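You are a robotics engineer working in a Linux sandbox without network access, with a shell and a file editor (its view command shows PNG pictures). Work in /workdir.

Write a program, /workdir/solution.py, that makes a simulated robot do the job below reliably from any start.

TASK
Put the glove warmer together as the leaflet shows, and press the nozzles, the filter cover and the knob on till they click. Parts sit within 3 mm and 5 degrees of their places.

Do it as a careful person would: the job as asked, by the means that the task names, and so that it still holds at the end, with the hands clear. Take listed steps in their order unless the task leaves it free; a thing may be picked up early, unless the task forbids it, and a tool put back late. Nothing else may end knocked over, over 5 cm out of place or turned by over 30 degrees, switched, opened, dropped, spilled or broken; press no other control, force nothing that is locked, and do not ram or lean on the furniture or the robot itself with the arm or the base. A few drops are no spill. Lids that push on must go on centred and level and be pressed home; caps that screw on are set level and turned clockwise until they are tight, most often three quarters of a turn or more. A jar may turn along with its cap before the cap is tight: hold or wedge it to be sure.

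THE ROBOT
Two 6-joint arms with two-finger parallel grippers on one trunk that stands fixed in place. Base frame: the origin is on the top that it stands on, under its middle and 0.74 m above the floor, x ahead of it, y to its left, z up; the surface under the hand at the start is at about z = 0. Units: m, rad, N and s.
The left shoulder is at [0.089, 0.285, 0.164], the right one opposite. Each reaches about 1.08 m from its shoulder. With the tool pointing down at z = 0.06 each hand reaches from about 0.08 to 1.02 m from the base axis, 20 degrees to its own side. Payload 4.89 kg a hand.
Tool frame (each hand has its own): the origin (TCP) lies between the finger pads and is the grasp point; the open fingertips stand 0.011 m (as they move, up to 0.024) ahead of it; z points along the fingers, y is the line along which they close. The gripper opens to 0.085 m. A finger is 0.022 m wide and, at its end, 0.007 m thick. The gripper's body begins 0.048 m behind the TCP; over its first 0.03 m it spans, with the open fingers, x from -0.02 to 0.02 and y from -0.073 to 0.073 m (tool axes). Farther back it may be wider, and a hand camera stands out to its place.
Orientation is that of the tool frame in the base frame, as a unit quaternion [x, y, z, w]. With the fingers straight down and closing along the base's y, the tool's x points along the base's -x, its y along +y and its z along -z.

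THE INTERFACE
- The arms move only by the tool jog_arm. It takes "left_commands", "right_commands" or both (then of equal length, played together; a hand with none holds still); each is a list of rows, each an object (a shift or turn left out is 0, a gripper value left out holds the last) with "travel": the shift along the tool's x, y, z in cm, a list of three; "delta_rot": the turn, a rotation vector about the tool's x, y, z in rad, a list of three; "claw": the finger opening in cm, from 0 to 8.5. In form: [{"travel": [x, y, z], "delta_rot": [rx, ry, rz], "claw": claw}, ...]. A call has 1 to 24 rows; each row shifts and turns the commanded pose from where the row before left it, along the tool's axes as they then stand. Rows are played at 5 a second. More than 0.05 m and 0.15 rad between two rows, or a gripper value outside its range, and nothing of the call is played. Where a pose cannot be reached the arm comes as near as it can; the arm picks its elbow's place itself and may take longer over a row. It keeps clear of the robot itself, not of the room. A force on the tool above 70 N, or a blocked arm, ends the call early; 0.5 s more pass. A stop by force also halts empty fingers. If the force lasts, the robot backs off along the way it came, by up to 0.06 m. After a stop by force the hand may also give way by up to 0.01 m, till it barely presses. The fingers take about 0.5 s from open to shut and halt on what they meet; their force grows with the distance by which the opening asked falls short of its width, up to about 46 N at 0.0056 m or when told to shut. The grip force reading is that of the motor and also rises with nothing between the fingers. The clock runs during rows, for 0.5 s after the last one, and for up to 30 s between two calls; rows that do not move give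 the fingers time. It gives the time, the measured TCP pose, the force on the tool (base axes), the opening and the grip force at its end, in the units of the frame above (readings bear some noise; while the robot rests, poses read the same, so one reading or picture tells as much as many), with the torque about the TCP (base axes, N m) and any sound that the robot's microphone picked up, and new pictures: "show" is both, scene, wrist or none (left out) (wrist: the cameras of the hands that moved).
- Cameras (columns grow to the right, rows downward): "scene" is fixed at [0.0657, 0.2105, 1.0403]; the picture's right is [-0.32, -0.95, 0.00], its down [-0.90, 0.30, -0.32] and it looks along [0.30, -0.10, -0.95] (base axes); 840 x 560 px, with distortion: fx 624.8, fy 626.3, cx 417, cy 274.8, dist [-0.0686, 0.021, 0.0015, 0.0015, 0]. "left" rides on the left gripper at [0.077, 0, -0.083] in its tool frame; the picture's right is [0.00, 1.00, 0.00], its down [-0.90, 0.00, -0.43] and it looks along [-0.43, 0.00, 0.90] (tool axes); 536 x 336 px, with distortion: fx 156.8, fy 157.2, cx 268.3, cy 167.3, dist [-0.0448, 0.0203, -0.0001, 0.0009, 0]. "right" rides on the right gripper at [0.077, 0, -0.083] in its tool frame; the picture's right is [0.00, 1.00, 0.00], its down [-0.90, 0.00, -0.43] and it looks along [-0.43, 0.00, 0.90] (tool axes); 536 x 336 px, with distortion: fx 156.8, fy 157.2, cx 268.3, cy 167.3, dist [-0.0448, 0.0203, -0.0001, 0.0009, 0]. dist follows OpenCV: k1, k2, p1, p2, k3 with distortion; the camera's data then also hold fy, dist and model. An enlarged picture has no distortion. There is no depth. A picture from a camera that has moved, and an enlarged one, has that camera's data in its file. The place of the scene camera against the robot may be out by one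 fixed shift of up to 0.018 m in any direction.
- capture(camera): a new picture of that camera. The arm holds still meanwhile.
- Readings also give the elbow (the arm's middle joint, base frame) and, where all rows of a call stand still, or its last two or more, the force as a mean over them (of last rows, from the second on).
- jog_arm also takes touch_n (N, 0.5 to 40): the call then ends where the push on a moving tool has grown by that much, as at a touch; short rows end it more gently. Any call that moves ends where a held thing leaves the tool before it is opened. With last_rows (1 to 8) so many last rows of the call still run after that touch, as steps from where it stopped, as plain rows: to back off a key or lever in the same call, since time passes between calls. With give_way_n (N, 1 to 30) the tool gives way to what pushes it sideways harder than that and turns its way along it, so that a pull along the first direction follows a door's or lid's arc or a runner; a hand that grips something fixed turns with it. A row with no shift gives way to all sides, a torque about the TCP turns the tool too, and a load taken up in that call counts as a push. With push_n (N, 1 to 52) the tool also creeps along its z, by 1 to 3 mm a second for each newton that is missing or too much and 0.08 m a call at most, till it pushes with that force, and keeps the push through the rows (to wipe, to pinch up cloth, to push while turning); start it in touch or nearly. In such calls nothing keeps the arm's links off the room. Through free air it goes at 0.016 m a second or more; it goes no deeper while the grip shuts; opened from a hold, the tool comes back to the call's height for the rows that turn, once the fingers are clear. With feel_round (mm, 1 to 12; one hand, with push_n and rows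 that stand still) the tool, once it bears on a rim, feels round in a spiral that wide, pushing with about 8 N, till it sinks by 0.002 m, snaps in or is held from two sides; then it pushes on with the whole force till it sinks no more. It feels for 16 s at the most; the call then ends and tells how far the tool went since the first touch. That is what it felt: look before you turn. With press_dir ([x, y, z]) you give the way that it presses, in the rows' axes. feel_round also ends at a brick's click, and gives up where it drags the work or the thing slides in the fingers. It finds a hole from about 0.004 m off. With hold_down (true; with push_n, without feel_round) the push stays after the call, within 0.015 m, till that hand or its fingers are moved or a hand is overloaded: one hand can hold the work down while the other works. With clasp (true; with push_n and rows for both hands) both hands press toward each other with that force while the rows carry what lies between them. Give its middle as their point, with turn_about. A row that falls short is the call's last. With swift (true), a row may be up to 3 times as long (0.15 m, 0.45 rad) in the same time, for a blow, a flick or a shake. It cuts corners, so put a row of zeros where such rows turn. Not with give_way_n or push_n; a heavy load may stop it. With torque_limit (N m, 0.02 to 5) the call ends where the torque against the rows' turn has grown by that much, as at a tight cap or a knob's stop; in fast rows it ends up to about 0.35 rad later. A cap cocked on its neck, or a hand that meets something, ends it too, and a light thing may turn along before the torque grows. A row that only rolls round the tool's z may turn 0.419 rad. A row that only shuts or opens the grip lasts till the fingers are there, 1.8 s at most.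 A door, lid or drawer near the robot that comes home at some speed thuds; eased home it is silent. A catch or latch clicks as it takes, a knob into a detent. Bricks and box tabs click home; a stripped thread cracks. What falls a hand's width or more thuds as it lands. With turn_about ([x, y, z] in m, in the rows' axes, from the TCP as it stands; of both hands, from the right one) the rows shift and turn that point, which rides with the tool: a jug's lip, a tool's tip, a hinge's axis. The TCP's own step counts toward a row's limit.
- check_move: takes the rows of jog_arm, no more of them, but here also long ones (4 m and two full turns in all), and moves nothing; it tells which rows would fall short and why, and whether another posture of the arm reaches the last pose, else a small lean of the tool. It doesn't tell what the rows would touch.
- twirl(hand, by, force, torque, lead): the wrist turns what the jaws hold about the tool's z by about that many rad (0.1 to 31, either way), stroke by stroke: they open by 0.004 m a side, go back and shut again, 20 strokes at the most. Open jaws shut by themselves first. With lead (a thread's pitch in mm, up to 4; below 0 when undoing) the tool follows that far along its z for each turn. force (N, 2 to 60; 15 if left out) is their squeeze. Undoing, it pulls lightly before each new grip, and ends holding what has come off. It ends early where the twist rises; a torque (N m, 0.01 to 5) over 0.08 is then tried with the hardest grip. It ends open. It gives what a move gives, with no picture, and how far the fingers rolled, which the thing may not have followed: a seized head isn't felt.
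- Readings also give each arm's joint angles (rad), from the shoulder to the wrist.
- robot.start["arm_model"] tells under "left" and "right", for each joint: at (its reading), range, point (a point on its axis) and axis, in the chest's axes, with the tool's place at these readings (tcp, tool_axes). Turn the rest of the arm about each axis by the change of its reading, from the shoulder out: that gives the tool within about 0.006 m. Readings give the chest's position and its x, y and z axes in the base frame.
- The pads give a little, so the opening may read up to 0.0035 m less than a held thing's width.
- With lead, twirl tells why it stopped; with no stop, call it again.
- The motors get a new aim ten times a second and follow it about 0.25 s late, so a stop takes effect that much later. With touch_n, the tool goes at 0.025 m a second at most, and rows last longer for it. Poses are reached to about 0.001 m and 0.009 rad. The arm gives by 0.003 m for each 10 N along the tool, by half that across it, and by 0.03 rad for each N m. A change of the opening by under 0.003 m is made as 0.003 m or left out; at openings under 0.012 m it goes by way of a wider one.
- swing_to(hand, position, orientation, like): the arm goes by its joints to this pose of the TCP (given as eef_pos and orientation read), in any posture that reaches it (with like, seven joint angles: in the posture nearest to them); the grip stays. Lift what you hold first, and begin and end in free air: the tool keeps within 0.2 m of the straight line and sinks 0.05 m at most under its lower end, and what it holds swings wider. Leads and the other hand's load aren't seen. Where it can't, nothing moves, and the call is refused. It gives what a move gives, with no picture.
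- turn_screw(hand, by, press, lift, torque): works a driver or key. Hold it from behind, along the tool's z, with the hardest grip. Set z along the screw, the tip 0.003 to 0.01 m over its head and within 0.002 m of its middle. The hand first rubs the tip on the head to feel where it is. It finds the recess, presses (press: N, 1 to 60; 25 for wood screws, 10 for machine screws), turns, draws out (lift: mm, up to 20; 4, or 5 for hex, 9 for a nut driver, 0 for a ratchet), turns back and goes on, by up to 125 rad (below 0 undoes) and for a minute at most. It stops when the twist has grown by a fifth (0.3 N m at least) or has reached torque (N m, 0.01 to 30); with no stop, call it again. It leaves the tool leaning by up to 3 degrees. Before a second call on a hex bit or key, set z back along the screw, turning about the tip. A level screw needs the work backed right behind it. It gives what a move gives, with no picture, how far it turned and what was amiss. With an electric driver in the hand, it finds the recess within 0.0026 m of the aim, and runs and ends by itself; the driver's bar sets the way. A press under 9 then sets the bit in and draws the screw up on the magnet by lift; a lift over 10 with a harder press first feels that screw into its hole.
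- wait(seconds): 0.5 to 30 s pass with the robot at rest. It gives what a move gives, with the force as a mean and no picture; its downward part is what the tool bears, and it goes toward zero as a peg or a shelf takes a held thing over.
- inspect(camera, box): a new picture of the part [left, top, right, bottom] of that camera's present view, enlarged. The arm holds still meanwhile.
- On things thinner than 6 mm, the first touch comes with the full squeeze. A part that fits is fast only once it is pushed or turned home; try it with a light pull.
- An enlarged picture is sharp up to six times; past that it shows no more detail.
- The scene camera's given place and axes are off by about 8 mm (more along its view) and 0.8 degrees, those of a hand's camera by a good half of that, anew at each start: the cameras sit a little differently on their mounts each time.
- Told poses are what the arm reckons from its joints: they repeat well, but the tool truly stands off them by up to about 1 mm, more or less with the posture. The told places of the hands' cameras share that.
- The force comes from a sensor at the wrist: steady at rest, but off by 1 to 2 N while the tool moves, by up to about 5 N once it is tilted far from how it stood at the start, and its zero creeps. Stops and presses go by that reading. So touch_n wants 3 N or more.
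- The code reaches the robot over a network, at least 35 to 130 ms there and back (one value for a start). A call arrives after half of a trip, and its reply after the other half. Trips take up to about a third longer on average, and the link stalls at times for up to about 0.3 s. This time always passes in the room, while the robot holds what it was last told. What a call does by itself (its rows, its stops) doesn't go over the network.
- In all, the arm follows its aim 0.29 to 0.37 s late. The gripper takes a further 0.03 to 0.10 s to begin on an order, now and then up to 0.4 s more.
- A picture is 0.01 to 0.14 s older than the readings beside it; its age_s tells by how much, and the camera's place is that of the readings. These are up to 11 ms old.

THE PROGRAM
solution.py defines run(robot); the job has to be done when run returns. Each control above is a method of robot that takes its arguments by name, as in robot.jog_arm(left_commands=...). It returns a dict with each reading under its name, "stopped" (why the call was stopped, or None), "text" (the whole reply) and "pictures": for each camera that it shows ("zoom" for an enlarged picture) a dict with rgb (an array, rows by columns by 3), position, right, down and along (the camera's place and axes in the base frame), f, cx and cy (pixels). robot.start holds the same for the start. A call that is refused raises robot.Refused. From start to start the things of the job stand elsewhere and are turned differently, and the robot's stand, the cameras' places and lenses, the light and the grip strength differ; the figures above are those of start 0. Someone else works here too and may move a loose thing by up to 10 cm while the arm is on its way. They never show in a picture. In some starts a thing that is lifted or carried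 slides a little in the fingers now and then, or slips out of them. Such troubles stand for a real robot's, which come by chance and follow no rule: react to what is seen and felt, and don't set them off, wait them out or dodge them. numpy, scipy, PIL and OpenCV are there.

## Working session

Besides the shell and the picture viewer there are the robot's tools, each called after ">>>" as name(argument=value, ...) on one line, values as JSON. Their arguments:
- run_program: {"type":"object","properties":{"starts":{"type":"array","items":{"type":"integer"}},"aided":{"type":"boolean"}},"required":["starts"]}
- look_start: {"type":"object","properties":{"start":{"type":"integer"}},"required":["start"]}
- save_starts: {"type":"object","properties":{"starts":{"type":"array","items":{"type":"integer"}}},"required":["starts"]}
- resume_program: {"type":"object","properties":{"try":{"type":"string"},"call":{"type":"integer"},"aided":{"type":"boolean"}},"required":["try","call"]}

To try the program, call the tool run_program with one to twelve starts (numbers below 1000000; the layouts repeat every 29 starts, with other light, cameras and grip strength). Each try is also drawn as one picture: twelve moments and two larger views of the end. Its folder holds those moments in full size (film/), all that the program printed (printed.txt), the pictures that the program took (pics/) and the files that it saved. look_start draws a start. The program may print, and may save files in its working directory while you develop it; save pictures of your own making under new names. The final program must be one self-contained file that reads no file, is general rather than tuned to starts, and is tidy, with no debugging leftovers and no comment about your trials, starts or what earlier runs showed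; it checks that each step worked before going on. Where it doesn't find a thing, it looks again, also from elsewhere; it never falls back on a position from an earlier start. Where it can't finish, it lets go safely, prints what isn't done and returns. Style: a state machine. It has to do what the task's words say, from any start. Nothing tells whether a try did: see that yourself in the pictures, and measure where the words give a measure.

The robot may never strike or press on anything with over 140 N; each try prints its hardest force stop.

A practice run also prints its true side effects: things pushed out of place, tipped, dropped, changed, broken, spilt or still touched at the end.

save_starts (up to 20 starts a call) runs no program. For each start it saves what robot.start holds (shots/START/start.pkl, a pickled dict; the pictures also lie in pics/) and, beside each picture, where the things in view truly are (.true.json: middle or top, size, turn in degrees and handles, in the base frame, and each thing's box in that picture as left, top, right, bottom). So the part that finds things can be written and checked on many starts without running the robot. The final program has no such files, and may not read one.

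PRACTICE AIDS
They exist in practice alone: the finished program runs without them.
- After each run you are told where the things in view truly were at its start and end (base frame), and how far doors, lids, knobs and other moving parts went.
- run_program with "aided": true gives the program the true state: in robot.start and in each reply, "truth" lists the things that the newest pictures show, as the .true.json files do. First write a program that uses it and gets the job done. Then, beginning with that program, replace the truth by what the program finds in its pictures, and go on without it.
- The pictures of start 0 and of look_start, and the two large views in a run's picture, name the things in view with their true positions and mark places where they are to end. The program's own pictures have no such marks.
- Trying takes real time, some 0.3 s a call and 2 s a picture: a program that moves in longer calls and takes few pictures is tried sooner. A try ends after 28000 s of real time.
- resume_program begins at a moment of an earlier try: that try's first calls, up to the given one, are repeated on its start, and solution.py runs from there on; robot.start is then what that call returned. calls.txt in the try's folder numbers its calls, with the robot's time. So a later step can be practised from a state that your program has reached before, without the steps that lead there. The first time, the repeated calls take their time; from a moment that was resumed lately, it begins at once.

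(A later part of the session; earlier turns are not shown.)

```bash
cd /workdir && ls && ls w | head -50 && cat build.sh && cat devrun.py && wc -l src/*.py && cat w/drop.json
```

```text
__pycache__
aided.py
an1.py
an10.py
an11.py
an12.py
an13.py
an2.py
an3.py
an4.py
an5.py
an6.py
an7.py
an8.py
an9.py
ba.py
build.sh
col1.py
dev.py
devrun.py
dv.py
ed.py
kin.py
main.py
mont.py
mv.py
pics
pr.sh
r1.py
runs
shots
sn.py
solution.py
src
start0
sv.py
t1.py
t2.py
t3.py
t4.py
t5.py
t6.py
th.py
tr.py
tr2.py
vd.py
w
a.png
a1.py
a10.py
a11.py
a12.py
a13.py
a2.py
a3.py
a4.py
a5.py
a6.py
a7.py
a8.py
a9.py
b.png
drop.json
e1.py
e2.py
ins.txt
lg.sh
main_v1.py
main_v2.py
o.png
o1.txt
o2.txt
old
p1.txt
p2.txt
src_bak1
src_bak2
src_bak3
stub.py
t10.py
t4b.txt
t7.py
t8.py
t9.py
tl.py
#!/bin/bash
cd /workdir; cat src/p[0-9]*.py > main.py
"""Development harness: logs states, fits and (if aided) errors against the truth; records replies for replay."""
import re,pickle,time,traceback,sys,importlib
import numpy as np
import main as M
from main import *
KINDS={('air filter',28):FILTER,('filter cover',20):COVER,('timer knob',20):KNOB,('drip tray',20):TRAY,('long tube',154):LONG_TUBE,('short tube',99):SHORT_TUBE,('nozzle',60):ORANGE_NOZZLE,('nozzle',48):TEAL_NOZZLE}
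def r1(v,k=1000): return ' '.join(f'{x*k:.1f}' for x in np.ravel(v))
class Rec:
    def __init__(s,robot): s.r=robot; s.start=robot.start; s.Refused=robot.Refused; s.log=[('start',{},dict(robot.start))]; s.truth=robot.start.get('truth') or []; s.time=0; s.snaps=[]
    def __getattr__(s,name):
        def call(**kw):
            r=getattr(s.r,name)(**kw); s.log.append((name,kw,dict(r)))
            if r.get('pictures') and r.get('truth') is not None: s.truth=r['truth']
            s.time=r.get('time',s.time)
            if r.get('heard') or r.get('stopped') and 'as much as was asked' not in r['stopped']: print('   >>',len(s.log)-1,s.time,r.get('stopped'),r.get('heard'))
            return r
        return call
class End(BaseException): pass
class Replay:
    class Refused(Exception): pass
    def __init__(s,log): s.log=log; s.start=log[0][2]; s.i=0
    def __getattr__(s,name):
        def call(**kw):
            s.i+=1
            if s.i>=len(s.log) or s.log[s.i][0]!=name: raise End(f'replay ends at {s.i}')
            return s.log[s.i][2]
        return call
def instrument(job,rec,keep=None):
    e=job.eyes; fp,fb,lk=e.fit_part,e.fit_base,e.look
    def look(*a):
        v=lk(*a); v.truth=rec.truth; v.call=len(rec.log)-1; w=job.world; m=job.move
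        rec.snaps.append(dict(call=v.call,hand=a[0],caller=[f.name for f in traceback.extract_stack()[-4:-1]],corr=v.camera.correction,table=v.camera.table,base=w.base,leaflet=w.leaflet,cups=list(w.cups),
            parts=[(p.kind.name,p.frame,STEPS.index(p.step) if p.step else None,p.clicked) for p in w.parts],part=w.parts.index(m.part) if m and m.part in w.parts else None,step=STEPS.index(m.step) if m and m.step else None,held=job.held))
        return v
    def fit_part(views,part,pivot,slack,reach,sunk=-1,change=pose()):
        f=fp(views,part,pivot,slack,reach,sunk,change); p=Part(part.kind,f.frame); v=views[-1]
        T=[t for u in views for t in u.truth if t['name'] in part.kind.name]; t=min(T,key=lambda t:norm(t['centre']-p.middle)) if T else None
        if keep is not None: keep.append((v.call,views,SHAPES[part.kind]._replace(sunk=sunk),part.frame,f))
        if len(views)==1 or .35<f.support<.6: print(f'    #{v.call} {part.kind.name} sup {f.support:.2f} sight {f.sight:.2f} moved {r1(pivot[:3,:3].T@(p.middle-part.middle))} tilt {np.degrees(np.arccos(np.clip(p.axis[2],-1,1))):.1f}'+(f' | err {r1(p.middle-t["centre"])} tilt {t["tilt"]}' if t else ''))
        return f
    def fit_base(views,base,spot,*a):
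        f=fb(views,base,spot,*a); v=views[-1]; T=[t for t in v.truth if t['name']=='warmer base']; s=vec(*spot,0)
        if keep is not None: keep.append((v.call,views,BASE_SHAPE,base,f))
        print(f'    #{v.call} base({len(views)}) sup {f.support:.2f} sight {f.sight:.2f} moved {r1((apply(f.frame,s)-apply(base,s))[:2])} yaw {np.degrees(heading_of(f.frame[:3,0])):.2f}'+(f' | err {r1(f.frame[:2,3]-T[0]["centre"][:2])} yaw {T[0]["yaw"]}' if T else '')+(f' cam {r1(v.camera.correction[:3,3])} {r1(rotvec_of(v.camera.correction[:3,:3]),57.3)}' if len(views)>1 else ''))
        return f
    e.look,e.fit_part,e.fit_base=look,fit_part,fit_base
    def wrap(name):
        f=getattr(job,name)
        def g():
            n=len(rec.log); t=time.process_time(); out=f(); m=job.move; a=job.arms; x=''
            if name=='plan' and out is State.APPROACH: x=f'== {m.part.kind.name} {m.hand} cost {m.cost:.1f} lean {np.degrees(np.arcsin(np.clip(m.pick[2,0],-1,1))):.0f} pick {np.degrees(heading_of((m.part.frame@m.pick)[:3,0])):.0f} at {m.part.foot.round(3)} {"" if m.step else "ASIDE"}'
            if name=='grasp' and m: x=f'gap {a.opening(m.hand)}'
            if name in("insert","press","set_down"): x=f'off {r1((a.tool(m.hand)-job.goal)[:3,3])} rot {r1(rotvec_of(a.tool(m.hand)[:3,:3]@job.goal[:3,:3].T),57.3)} F {a.force(m.hand).round(1)} -> {out.name}'
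            if x or name not in('approach','carry','align','release','verify') or time.process_time()-t>3: print(f'{name} [{n}-{len(rec.log)-1}] t={rec.time} cpu {time.process_time()-t:.1f} {x}')
            return out
        setattr(job,name,g)
    for s in State:
        if hasattr(job,s.name.lower()): wrap(s.name.lower())
    pd=job.press_down
    def press_down(hand,*a):
        n=len(rec.log); out=pd(hand,*a); R=[r for _,_,r in rec.log[n-2:] if hand+'_eef_pos' in r]; p0=np.array(R[0][hand+'_eef_pos'])
        k=max(range(len(R)),key=lambda i:R[i][hand+'_force'][2]); print('    peak',R[k][hand+'_force'],'at',r1(R[k][hand+'_eef_pos']-p0),'end',r1(R[-1][hand+'_eef_pos']-p0),len(R),out); return out
    job.press_down=press_down
def dropper(job,rec):
    import json,os
    todo={int(k):v for k,v in json.load(open('/workdir/w/drop.json')).items()} if os.path.exists('/workdir/w/drop.json') else {}
    a=job.arms; tr=a.travel
    def travel(hand,corners):
        m=job.move
        if job.held is None or hand!=m.hand or not m.step or STEPS.index(m.step) not in todo: return tr(hand,corners)
        k=todo.pop(STEPS.index(m.step)); tools=list(forward(hand,interpolate(hand,corners,.04,.135))[0])[1:]; k=min(k,len(tools)-1)
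        tools=tools[:k+4]; tools+=tools[-1:]*2; rows=a.rows_to(hand,tools); rows[k]['claw']=100*(2*m.part.kind.radius+.012); rows[-1]['claw']=0
        a.note(rec.jog_arm(**{hand+'_commands':rows})); a.aim[hand]=a.tool(hand); a.set_opening(hand,0); print('    DROP',m.part.kind.name,'at',tools[k][:3,3].round(3))
        return 'dropped on purpose'
    a.travel=travel
    if todo.pop(99,0):
        mf=job.planner.move_for; wo=job.planner.way_out; done=set()
        def way_out(p): done.add(job.next_step()); s=wo(p); print('    DROP-DRAG',p.middle.round(3),p.axis.round(2),s.round(3)); return s
        job.planner.way_out=way_out
        job.planner.move_for=lambda st: None if st not in done and not job.world.loose(st.kind)[-1].upright else mf(st)
def run(robot):
    rec=Rec(robot); job=Job(rec); instrument(job,rec); dropper(job,rec)
    import contextlib
    with open('log.txt','w') as f, contextlib.redirect_stdout(f):
        try: job.run()
        except Exception: print(traceback.format_exc()[-1500:])
    pickle.dump(rec.log,open('log.pkl','wb')); pickle.dump(rec.snaps,open('snaps.pkl','wb'))
    print(''.join([l for l in open('log.txt') if re.match(r'[a-z_]+: |Not done|The glove|\w*Error',l)][-6:])[-500:])
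def replay(run,keep=None):
    import glob
    rec=Rec(Replay(pickle.load(open(glob.glob(f'/workdir/runs/{run}*/log.pkl')[0],'rb')))); job=Job(rec); instrument(job,rec,keep)
    try: job.run()
    except End as e: print(e)
    return job,rec
  250 src/p1_model.py
  266 src/p2_plan.py
   88 src/p3_motion.py
  388 src/p4_vision.py
  192 src/p5_eyes.py
  197 src/p6_choose.py
  510 src/p7_job.py
 1891 total
{"2":1,"0":2,"5":1,"7":1,"9":1,"99":1}
```

```bash
cd /workdir && cat src/p1_model.py src/p2_plan.py
```

```text
"""Assembles the glove warmer in the leaflet's order, guided by the hand cameras and the wrist force."""
from collections import Counter, namedtuple
from dataclasses import dataclass, field
from enum import Enum, auto

import cv2
import numpy as np
from scipy.ndimage import gaussian_filter1d
from scipy.sparse.csgraph import dijkstra
from scipy.spatial.transform import Rotation

# ---------------------------------------------------------------------------------------------
# Geometry
# ---------------------------------------------------------------------------------------------
EX, EY, EZ = np.eye(3)


def vec(*values):
    return np.array(values, float)


def norm(v):
    return np.linalg.norm(v, axis=-1)


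def unit(v):
    return v / np.maximum(norm(v), 1e-12)[..., None]


def turn(rotvec):
    return Rotation.from_rotvec(rotvec).as_matrix()


def rotvec_of(matrix):
    return Rotation.from_matrix(matrix).as_rotvec()


def heading_of(v):
    return np.arctan2(v[1], v[0])


def wrap(angle):
    return (angle + np.pi) % (2 * np.pi) - np.pi


def pose(position=(0, 0, 0), rotation=np.eye(3)):
    matrix = np.eye(4)
    matrix[:3, :3], matrix[:3, 3] = rotation, position
    return matrix


def flat_pose(x, y, z=0.0, heading=0.0):
    return pose((x, y, z), turn(heading * EZ))


def inverse(frame):
    return pose(-frame[:3, :3].T @ frame[:3, 3], frame[:3, :3].T)


def shifted(frame, by):
    return pose(frame[:3, 3] + by, frame[:3, :3])


def gap_between(a, b):
    """The distance and the angle between two frames."""
    return norm((b - a)[:3, 3]), norm(rotvec_of(a[:3, :3].T @ b[:3, :3]))


def blend(a, b, share):
    return pose((a + share * (b - a))[:3, 3], a[:3, :3] @ turn(share * rotvec_of(a[:3, :3].T @ b[:3, :3])))


def apply(frame, points):
    return points @ frame[:3, :3].T + frame[:3, 3]


def swing_between(a, b):
    """The smallest rotation that takes the direction a to the direction b."""
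    axis = np.cross(a, b)
    return turn(unit(axis) * np.arctan2(norm(axis), a @ b))


def tool_axes(heading, lean=0.0):
    """Tool pointing down with its camera toward `heading`, the fingers leaning that way by `lean`."""
    side = vec(np.cos(heading), np.sin(heading), 0)
    x, z = np.cos(lean) * side + np.sin(lean) * EZ, np.sin(lean) * side - np.cos(lean) * EZ
    return np.column_stack([x, np.cross(z, x), z])


def circle(count):
    angles = np.arange(count) * 2 * np.pi / count
    return np.column_stack([np.cos(angles), np.sin(angles), np.zeros(count)])


# ---------------------------------------------------------------------------------------------
# The product: sizes in m. A part's frame lies in the middle of its foot, with z along its axis.
# The base's frame lies under its middle, with x along the row of sockets toward the timer.
# ---------------------------------------------------------------------------------------------
BASE_HALF = (0.150, 0.076)
DECK = 0.055
SOCKETS = [(x, 0.041) for x in (-0.111, -0.037, 0.037, 0.111)]
SOCKET_COLOURS = ("teal", "orange", "orange", "teal")
SOCKET_OUTER, SOCKET_TOP = 0.0215, 0.079
WELL, WELL_OUTER, WELL_TOP = (-0.0995, -0.0355), 0.028, 0.067
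SHAFT, SHAFT_RADIUS, SHAFT_TOP = (0.108, -0.036), 0.003, 0.068
FRAME, FRAME_HALF, FRAME_TOP = (0.008, -0.037), (0.054, 0.029), 0.060
TRAY_HALF, TRAY_CORNER = (0.050, 0.025), 0.005
NECK, NECK_RADIUS, BORE = 0.014, 0.0126, 0.0102
COVER_RINGS, COVER_RING_WIDTH = (0.005, 0.011, 0.017, 0.023), 0.0024
CUP_FLOOR, CUP_TOP, CUP_RADIUS = 0.006, 0.022, 0.023  # the tube holder

# reach: how far above the part's foot the lowest corner of a fingertip lies in the usual grip.
Kind = namedtuple("Kind", "name colour radius height reach")
FILTER = Kind("air filter", "yellow", 0.023, 0.028, 0.015)
COVER = Kind("filter cover", "white", 0.028, 0.020, 0.004)
KNOB = Kind("timer knob", "red", 0.016, 0.020, 0.004)
TRAY = Kind("drip tray", "blue", 0.025, 0.020, 0.008)
LONG_TUBE = Kind("long tube", "white", 0.0159, 0.154, 0.112)
SHORT_TUBE = Kind("short tube", "white", 0.0159, 0.099, 0.057)
ORANGE_NOZZLE = Kind("orange nozzle", "orange", 0.019, 0.060, 0.010)
TEAL_NOZZLE = Kind("teal nozzle", "teal", 0.019, 0.048, 0.006)
TUBES = (LONG_TUBE, SHORT_TUBE)
NOZZLES = (ORANGE_NOZZLE, TEAL_NOZZLE)
# The upper ends of the round parts, as (radius, depth under the top).
DOME = ((0.019, 0.020), (0.0132, 0.0054), (0.007, 0.0013), (0.001, 0))
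CROWNS = {FILTER: ((0.0228, 0),), COVER: ((0.028, 0.0013), (0.0274, 0)), KNOB: ((0.0158, 0.0016), (0.0151, 0)),
          ORANGE_NOZZLE: DOME, TEAL_NOZZLE: DOME}

# Heights of the part's foot. seat: when it is home; mouth: where it begins to enter;
# proud: the most that it stands over its seat once it has entered.
Step = namedtuple("Step", "kind spot seat mouth proud clicks")
STEPS = (
    Step(FILTER, WELL, DECK, WELL_TOP, 0.005, False),
    Step(COVER, WELL, WELL_TOP + 0.002, DECK + FILTER.height, 0.006, True),
    Step(KNOB, SHAFT, DECK + 0.002, SHAFT_TOP, 0.005, True),
    Step(TRAY, FRAME, DECK, FRAME_TOP, 0.0025, False),
    *(Step(LONG_TUBE, SOCKETS[i], DECK, SOCKET_TOP, 0.006, False) for i in (2, 1)),
    *(Step(SHORT_TUBE, SOCKETS[i], DECK, SOCKET_TOP, 0.006, False) for i in (3, 0)),
    *(Step(nozzle, SOCKETS[i], DECK + tube.height - NECK, DECK + tube.height, 0.0115, True)
      for nozzle, tube, sockets in zip(NOZZLES, TUBES, ((1, 2), (0, 3))) for i in sockets),
)

LEAFLET_HALF_WIDTH, LEAFLET_HEIGHT, LEAFLET_LEAN = 0.21, 0.265, np.radians(28)

# ---------------------------------------------------------------------------------------------
# The robot. The right arm is the mirror image of the left one.
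# ---------------------------------------------------------------------------------------------
HANDS = ("left", "right")
OTHER = {"left": "right", "right": "left"}
MIRROR = {"left": vec(1, 1, 1), "right": vec(1, -1, 1)}
SHOULDER = vec(0.06, 0.42, 0.164)
UPPER_ARM, FOREARM, WRIST_OFFSET, WRIST_LINK, HAND_LENGTH = 0.425, 0.392, 0.134, 0.1, 0.242
SHOULDER_BULGE = 0.082  # radius of the housing at the root of the upper arm
JOINT_LOW = vec(-2.9, -0.85, 0.25, -1.1, 0.35, -3.0)
JOINT_HIGH = vec(2.9, 1.9, 2.66, 4.7, 2.79, 3.0)
FULL_OPENING, PAD_HALF_WIDTH = 0.085, 0.011
CAMERA_IN_TOOL = pose((0.0771, 0, -0.0832), vec((0, -0.9034, -0.4288), (1, 0, 0), (0, -0.4288, 0.9034)))


def forward(hand, joints):
    """Tool poses and the arm's key points for joint angles of shape (n, 6)."""
    q = np.atleast_2d(joints).T[..., None]
    out = np.cos(q[0]) * EX - np.sin(q[0]) * EY
    across = np.cross(EZ, out)

    def link(angle):
        return np.sin(angle) * out + np.cos(angle) * EZ

    pitch = q[1] + q[2] - q[3] + np.pi / 2
    elbow = SHOULDER + UPPER_ARM * link(q[1])
    wrist = elbow + FOREARM * link(q[1] + q[2])
    centre = wrist - WRIST_OFFSET * across + WRIST_LINK * link(pitch)
    z = np.sin(q[4]) * link(pitch + np.pi / 2) - np.cos(q[4]) * across
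    x = np.sin(q[5]) * np.cross(z, link(pitch)) - np.cos(q[5]) * link(pitch)
    m = MIRROR[hand]
    tools = np.tile(np.eye(4), (len(z), 1, 1))
    tools[:, :3] = np.stack([x * m, np.cross(z * m, x * m), z * m, (centre + HAND_LENGTH * z) * m], -1)
    return tools, (across * m, elbow * m, wrist * m, centre * m)


def backward(hand, tools):
    """Joint angles (n, 6) for tool poses, and which of them lie within the joints' ranges."""
    tools = np.asarray(tools).reshape(-1, 4, 4)
    x, z, tcp = (tools[:, :3, column] * MIRROR[hand] for column in (0, 2, 3))
    centre = tcp - HAND_LENGTH * z - SHOULDER
    radius = norm(centre[:, :2])
    swing = np.arctan2(centre[:, 1], centre[:, 0]) + np.arcsin(np.minimum(WRIST_OFFSET / radius, 1))
    out = np.cos(swing)[:, None] * EX + np.sin(swing)[:, None] * EY
    pitch = np.arctan2((z * out).sum(1), z[:, 2]) % (2 * np.pi) - np.pi / 2
    link = np.sin(pitch)[:, None] * out + np.cos(pitch)[:, None] * EZ
    wrist = centre - WRIST_LINK * link
    far, high = (wrist * out).sum(1), wrist[:, 2]
    bend = (far ** 2 + high ** 2 - UPPER_ARM ** 2 - FOREARM ** 2) / (2 * UPPER_ARM * FOREARM)
    elbow = np.arccos(np.clip(bend, -1, 1))
    lift = np.arctan2(far, high) - np.arctan2(FOREARM * np.sin(elbow), UPPER_ARM + FOREARM * np.cos(elbow))
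    joints = np.column_stack([
        -swing, lift, elbow, lift + elbow + np.pi / 2 - pitch,
        np.arccos(np.clip(-(z * np.cross(EZ, out)).sum(1), -1, 1)),
        np.arctan2((x * np.cross(z, link)).sum(1), -(x * link).sum(1))])
    return joints, (radius > WRIST_OFFSET + 0.02) & ((joints > JOINT_LOW) & (joints < JOINT_HIGH)).all(1)


def fingertip(opening):
    """How far the fingertips stand ahead of the TCP."""
    return np.sqrt(0.0575 ** 2 - (opening / 2 - 0.0055) ** 2) - 0.033


PAD_BALLS = 12


def hand_balls(opening):
    """Balls (x, y, z, radius) that fill the hand, in the tool frame; those of the pads come first."""
    half, tip = opening / 2, fingertip(opening)
    balls = [(x * wide, side * (half + radius), tip - back, radius)
             for wide, back, radius in ((0.0075, 0.0035, 0.0035), (0.004, 0.015, 0.0075), (0.004, 0.029, 0.0075))
             for x in (-1, 1) for side in (-1, 1)]
    for side in (-1, 1):
        balls += [(0, side * (half + 0.016), tip - 0.049, 0.016), (0, side * 0.018, -0.069, 0.021),
                  (0, side * (0.043 + 0.15 * opening), -0.058, 0.018),
                  (0, side * (0.040 + 0.15 * opening), -0.078, 0.016)]
    balls += [(0, 0, z, 0.040) for z in (-0.118, -0.15, -0.18, -0.21)]
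    balls += [(-0.044, 0, -0.092, 0.017), (-0.044, 0, -0.11, 0.017), (0.081, 0, -0.094, 0.024)]
    return np.array(balls)


def part_balls(kind):
    """Balls that fill a part, in its own frame."""
    if kind is TRAY:
        return np.array([(x, y, 0.01, 0.012) for x in np.linspace(-0.04, 0.04, 5) for y in (-0.015, 0.015)])
    if kind.height < 2 * kind.radius:
        r = kind.height / 2
        return np.array([(x, y, r, r) for x, y, _ in circle(8) * (kind.radius - r)])
    count = int(kind.height / kind.radius) + 1
    return np.array([(0, 0, z, kind.radius) for z in np.linspace(kind.radius, kind.height - kind.radius, count)])


def arm_rods(hand, joints):
    """The arm's links as rods (start, end, radius), from the foot to the wrist."""
    tools, (across, elbow, wrist, centre) = forward(hand, joints)
    shoulder = np.broadcast_to(SHOULDER * MIRROR[hand], across.shape)
    z = tools[:, :3, 2]
    return tools, [
        (shoulder - 0.12 * EZ, shoulder + 0.02 * EZ, 0.068),
        (shoulder - 0.038 * across, shoulder - 0.158 * across, 0.061),
        (shoulder - 0.138 * across, elbow - 0.138 * across, 0.05),
        (elbow - 0.01 * across, elbow - 0.15 * across, 0.058),
        (elbow - 0.007 * across, wrist - 0.007 * across, 0.042),
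        (wrist + 0.013 * across, wrist - WRIST_OFFSET * across, 0.042),
        (wrist - WRIST_OFFSET * across, centre, 0.042),
        (centre - 0.025 * z, centre + 0.03 * z, 0.042)]


# ---------------------------------------------------------------------------------------------
# What stands in the room, and how much room an arm has in it
# ---------------------------------------------------------------------------------------------
# A box with the half sizes `half` about `frame`, or a cylinder along its z if `round`.
Solid = namedtuple("Solid", "frame half round margin")
Grip = namedtuple("Grip", "opening load", defaults=(None,))  # load: balls of a held part, tool frame
MAST = Solid(flat_pose(-0.015, 0, 0.5), vec(0.035, 0.035, 0.5), True, 0.03)
MAST_FOOT = Solid(flat_pose(-0.015, 0, 0.05), vec(0.06, 0.06, 0.05), True, 0.015)
FIXTURES = [MAST, MAST_FOOT]
SELF_MARGIN, ARMS_MARGIN = 0.022, 0.04


@dataclass(eq=False)
class Part:
    kind: Kind
    frame: np.ndarray
    step: Step = None  # the step whose place it has taken
    clicked: bool = False

    @property
    def foot(self):
        return self.frame[:3, 3]

    @property
    def axis(self):
        return self.frame[:3, 2]

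    @property
    def middle(self):
        return self.foot + self.axis * self.kind.height / 2

    @property
    def upright(self):
        return self.axis[2] > 0.9

    def solid(self):
        half = TRAY_HALF if self.kind is TRAY else (self.kind.radius, self.kind.radius)
        return Solid(pose(self.middle, self.frame[:3, :3]), vec(*half, self.kind.height / 2),
                     self.kind is not TRAY, 0.003)


def resting(kind, tilt, level=0.0):
    """The frame of a part that rests on a level with its middle over the origin, tilted toward x."""
    axes = turn(tilt * EY)
    height = level + kind.height / 2 * np.cos(tilt) + kind.radius * np.sin(tilt)
    return pose(height * EZ - kind.height / 2 * axes[:, 2], axes)


def block(frame, spot, half, bottom, top, is_round=False, margin=0.001):
    return Solid(frame @ flat_pose(*spot, (bottom + top) / 2), vec(*half, (top - bottom) / 2), is_round, margin)


@dataclass
class World:
    base: np.ndarray = None
    leaflet: np.ndarray = None  # the middle of the sheet's lower edge, with y pointing behind the sheet
    cups: list = field(default_factory=list)  # the places of the tube holder's cups
    parts: list = field(default_factory=list)
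    lost: list = field(default_factory=list)  # where missing parts were last seen at rest

    def place_of(self, step):
        return self.base @ flat_pose(*step.spot, step.seat)

    def part_at(self, step):
        return next((part for part in self.parts if part.step is step), None)

    def loose(self, kind=None):
        return [part for part in self.parts if not part.step and kind in (None, part.kind)]

    def missing(self):
        """The kinds of the parts whose whereabouts aren't known, once for each part."""
        kinds = [step.kind for step in STEPS]
        for part in self.parts:
            kinds.remove(part.kind)
        return kinds

    def has_room(self, part):
        """Whether a part could rest there: not inside anything, and not in the air."""
        low = part.middle[2] - part.kind.height / 2 * abs(part.axis[2]) < 0.04
        propped = low or distance_to_solid(self.body_solid(), part.middle) < 0.05
        return propped and all(distance_to_solid(solid, part.middle) > 0.002 for solid in self.solids())

    def add(self, part):
        self.parts.append(part)
        self.lost = [other for other in self.lost if other.kind in self.missing()]
        if part.kind in TUBES and part.upright:
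            self.cups.append(part.foot[:2])

    def move_base(self, base):
        """Puts the base, and the parts that sit on it, in a new place."""
        for part in self.parts:
            if part.step:
                part.frame = base @ inverse(self.base) @ part.frame
        self.base = base

    def part_solids(self, without=()):
        return [part.solid() for part in self.parts if part not in without]

    def body_solid(self):
        return block(self.base, (0, 0), BASE_HALF, 0, DECK)

    def socket_solids(self):
        return [block(self.base, spot, (SOCKET_OUTER,) * 2, DECK, SOCKET_TOP, True) for spot in SOCKETS]

    def leaflet_solid(self):
        sheet = self.leaflet @ pose(rotation=turn(-LEAFLET_LEAN * EX))
        return block(sheet, (0, 0.08), (LEAFLET_HALF_WIDTH, 0.08), 0, LEAFLET_HEIGHT / np.cos(LEAFLET_LEAN), margin=0.006)

    def solids(self, without=()):
        found = FIXTURES + self.part_solids(without)
        found += [block(flat_pose(*cup), (0, 0), (0.036, 0.036), 0, CUP_FLOOR) for cup in self.cups]
        found += [block(flat_pose(*cup), (0, 0), (CUP_RADIUS,) * 2, 0, CUP_TOP, True) for cup in self.cups]
        if self.base is not None:
            found += [self.body_solid(), block(self.base, FRAME, FRAME_HALF, DECK, FRAME_TOP),
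                      block(self.base, WELL, (WELL_OUTER,) * 2, DECK, WELL_TOP, True),
                      block(self.base, SHAFT, (SHAFT_RADIUS,) * 2, DECK, SHAFT_TOP, True), *self.socket_solids()]
        if self.leaflet is not None:
            found.append(self.leaflet_solid())
        return found

    def obstacles(self, without=()):
        """All that an arm has to keep clear of: a lost part may still be about where it was."""
        return self.solids(without) + [part.solid()._replace(margin=0.014) for part in self.lost]


def arm_solids(hand, joints):
    """Cylinders that cover an arm up to its wrist."""
    return [Solid(pose((start[0] + end[0]) / 2, swing_between(EZ, unit(end[0] - start[0]))),
                  vec(radius, radius, norm(end[0] - start[0]) / 2 + radius / 2), True, 0.012)
            for start, end, radius in arm_rods(hand, joints)[1]]


def distance_to_solid(solid, points):
    local = np.abs((points - solid.frame[:3, 3]) @ solid.frame[:3, :3])
    if solid.round:
        beyond = np.stack([norm(local[..., :2]), local[..., 2]], -1) - solid.half[1:]
    else:
        beyond = local - solid.half
    return norm(np.maximum(beyond, 0)) + np.minimum(beyond.max(-1), 0) - solid.margin


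def distance_to_rod(rod, points):
    start, end, radius = rod
    along, offset = (end - start)[:, None], points - start[:, None]
    share = np.clip((offset * along).sum(-1) / (along ** 2).sum(-1), 0, 1)
    return norm(offset - share[..., None] * along) - radius


def placed_balls(tools, balls):
    return balls[:, :3] @ tools[:, :3, :3].transpose(0, 2, 1) + tools[:, None, :3, 3], balls[:, 3]


def grip_balls(grip):
    return hand_balls(grip.opening) if grip.load is None else np.vstack([hand_balls(grip.opening), grip.load])


def lowest_point(tool, grip):
    centres, radii = placed_balls(tool[None], grip_balls(grip))
    return (centres[0, :, 2] - radii).min()


def rod_balls(rods):
    counts = [int(norm(end[0] - start[0]) / (0.6 * radius)) + 2 for start, end, radius in rods]
    centres = [np.linspace(start, end, n, axis=1) for (start, end, _), n in zip(rods, counts)]
    return np.concatenate(centres, 1), np.repeat([rod[2] for rod in rods], counts)


class Space:
    """The room as one arm finds it, with the other arm at rest."""

    def __init__(self, hand, solids, other_joints=None, floor=0.0):
        """Things that aren't among the solids may reach up to `floor`."""
        self.hand, self.solids, self.floor, self.other_rods = hand, solids, floor, []
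        if other_joints is not None:
            tools, self.other_rods = arm_rods(OTHER[hand], other_joints)
            tcp, z = tools[:, :3, 3], tools[:, :3, 2]
            self.other_rods.append((tcp - 0.04 * z, tcp - 0.12 * z, 0.09))

    def clearance(self, joints, grip):
        """The least free distance at each posture."""
        tools, rods = arm_rods(self.hand, joints)
        hand, hand_radii = placed_balls(tools, grip_balls(grip))
        links, link_radii = rod_balls(rods[1:])
        wrist, wrist_radii = rod_balls(rods[6:])
        points, radii = np.concatenate([hand, links], 1), np.r_[hand_radii, link_radii]
        is_pad = np.arange(len(radii)) < PAD_BALLS
        free = points[..., 2] - 0.001
        for solid in self.solids:
            free = np.minimum(free, distance_to_solid(solid, points))
        for rod in self.other_rods:
            free = np.minimum(free, distance_to_rod(rod, points) - ARMS_MARGIN)
        free = (free - radii - 0.003 * ~is_pad).min(1)
        for solid in self.solids[len(FIXTURES):]:
            free = np.minimum(free, distance_to_solid(solid, rods[2][0]) - SHOULDER_BULGE)
        wide_berth = hand_radii + 0.01 * is_pad[:len(hand_radii)] + SELF_MARGIN
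        for rod in rods[:3] + rods[4:5]:
            free = np.minimum(free, (distance_to_rod(rod, hand) - wide_berth).min(1))
        free = np.minimum(free, (distance_to_rod(rods[2], wrist) - wrist_radii).min(1) - SELF_MARGIN)
        return np.minimum(free, (hand[..., 2] - hand_radii).min(1) - self.floor)

    def room_at(self, tools, grip):
        """Joint angles and clearance for tool poses; the clearance is -1 where they are out of reach."""
        joints, valid = backward(self.hand, tools)
        free = np.full(len(joints), -1.0)
        if valid.any():
            free[valid] = self.clearance(joints[valid], grip)
        return joints, free

    def route(self, start, goal, grip):
        """The postures that lead from `start` to `goal` by a short, clear way, or None."""
        ends = np.array([start, goal])
        at_ends = self.clearance(ends, grip)
        for wanted, count in ((0.015, 40), (0.012, 160), (0.005, 240)):
            def clear(postures):
                from_ends = np.abs(postures[:, None] - ends).max(2)
                needed = np.minimum(wanted, (at_ends - 0.002 + 2 * wanted * from_ends).min(1))
                return self.clearance(postures, grip) > needed

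            stops = self._stops(ends, count)
            nodes = np.vstack([ends, stops[clear(stops)]])
            tcp = forward(self.hand, nodes)[0][:, :3, 3]
            costs = norm(tcp[:, None] - tcp) + 0.15 * norm(nodes[:, None] - nodes) + 0.02
            passed = set()
            for _ in range(500):
                before, path = dijkstra(costs, indices=1, return_predecessors=True)[1], [0]
                while before[path[-1]] >= 0:
                    path.append(before[path[-1]])
                if path[-1] != 1:
                    break
                for leg in (leg for leg in zip(path, path[1:]) if leg not in passed):
                    if not clear(interpolate(self.hand, nodes[list(leg)], 0.012, 0.06)).all():
                        costs[leg] = costs[leg[::-1]] = 0
                        break
                    passed.add(leg)
                else:
                    return nodes[path]
        return None

    def _stops(self, ends, count):
        """Postures to pass through: above both ends, and scattered over the way between them."""
        tools = forward(self.hand, ends)[0]
        outward = unit((tools[:, :3, 3] - SHOULDER * MIRROR[self.hand]) * vec(1, 1, 0))
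        stops = [shifted(tool, rise * EZ + out * away) for tool, away in zip(tools, outward)
                 for rise, out in ((0.025, 0), (0.05, 0), (0.09, 0), (0.14, 0), (0.2, 0), (0.28, 0), (0.1, 0.06), (0.2, 0.1))]
        rng = np.random.default_rng(count)
        for shares in rng.uniform(size=(count, 2, 1)):
            tool, turned = forward(self.hand, ends[0] + shares * (ends[1] - ends[0]))[0]
            place = tool[:3, 3] + rng.uniform(0, 0.25) * (rng.uniform(-0.5, 0.5, 3) + EZ)
            stops.append(pose(place, tool_axes(heading_of(turned[:3, 0]), rng.uniform(-0.1, 0.5))))
        joints, valid = backward(self.hand, stops)
        return joints[valid]


def interpolate(hand, corners, stride, twist):
    """Postures along straight lines in joint space, no more than about `stride` m and `twist` rad apart."""
    way = [corners[:1]]
    for start, end in zip(corners[:-1], corners[1:]):
        tools = forward(hand, np.linspace(start, end, 9))[0]
        length = 8 * norm(np.diff(tools[:, :3, 3], axis=0)).max()
        angle = 8 * norm(rotvec_of(tools[:-1, :3, :3].transpose(0, 2, 1) @ tools[1:, :3, :3])).max()
        count = max(length / stride, angle / twist, np.abs(end - start).max() / (1.5 * twist))
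        if count > 1e-3:
            way.append(np.linspace(start, end, int(count) + 2)[1:])
    return np.concatenate(way)
```

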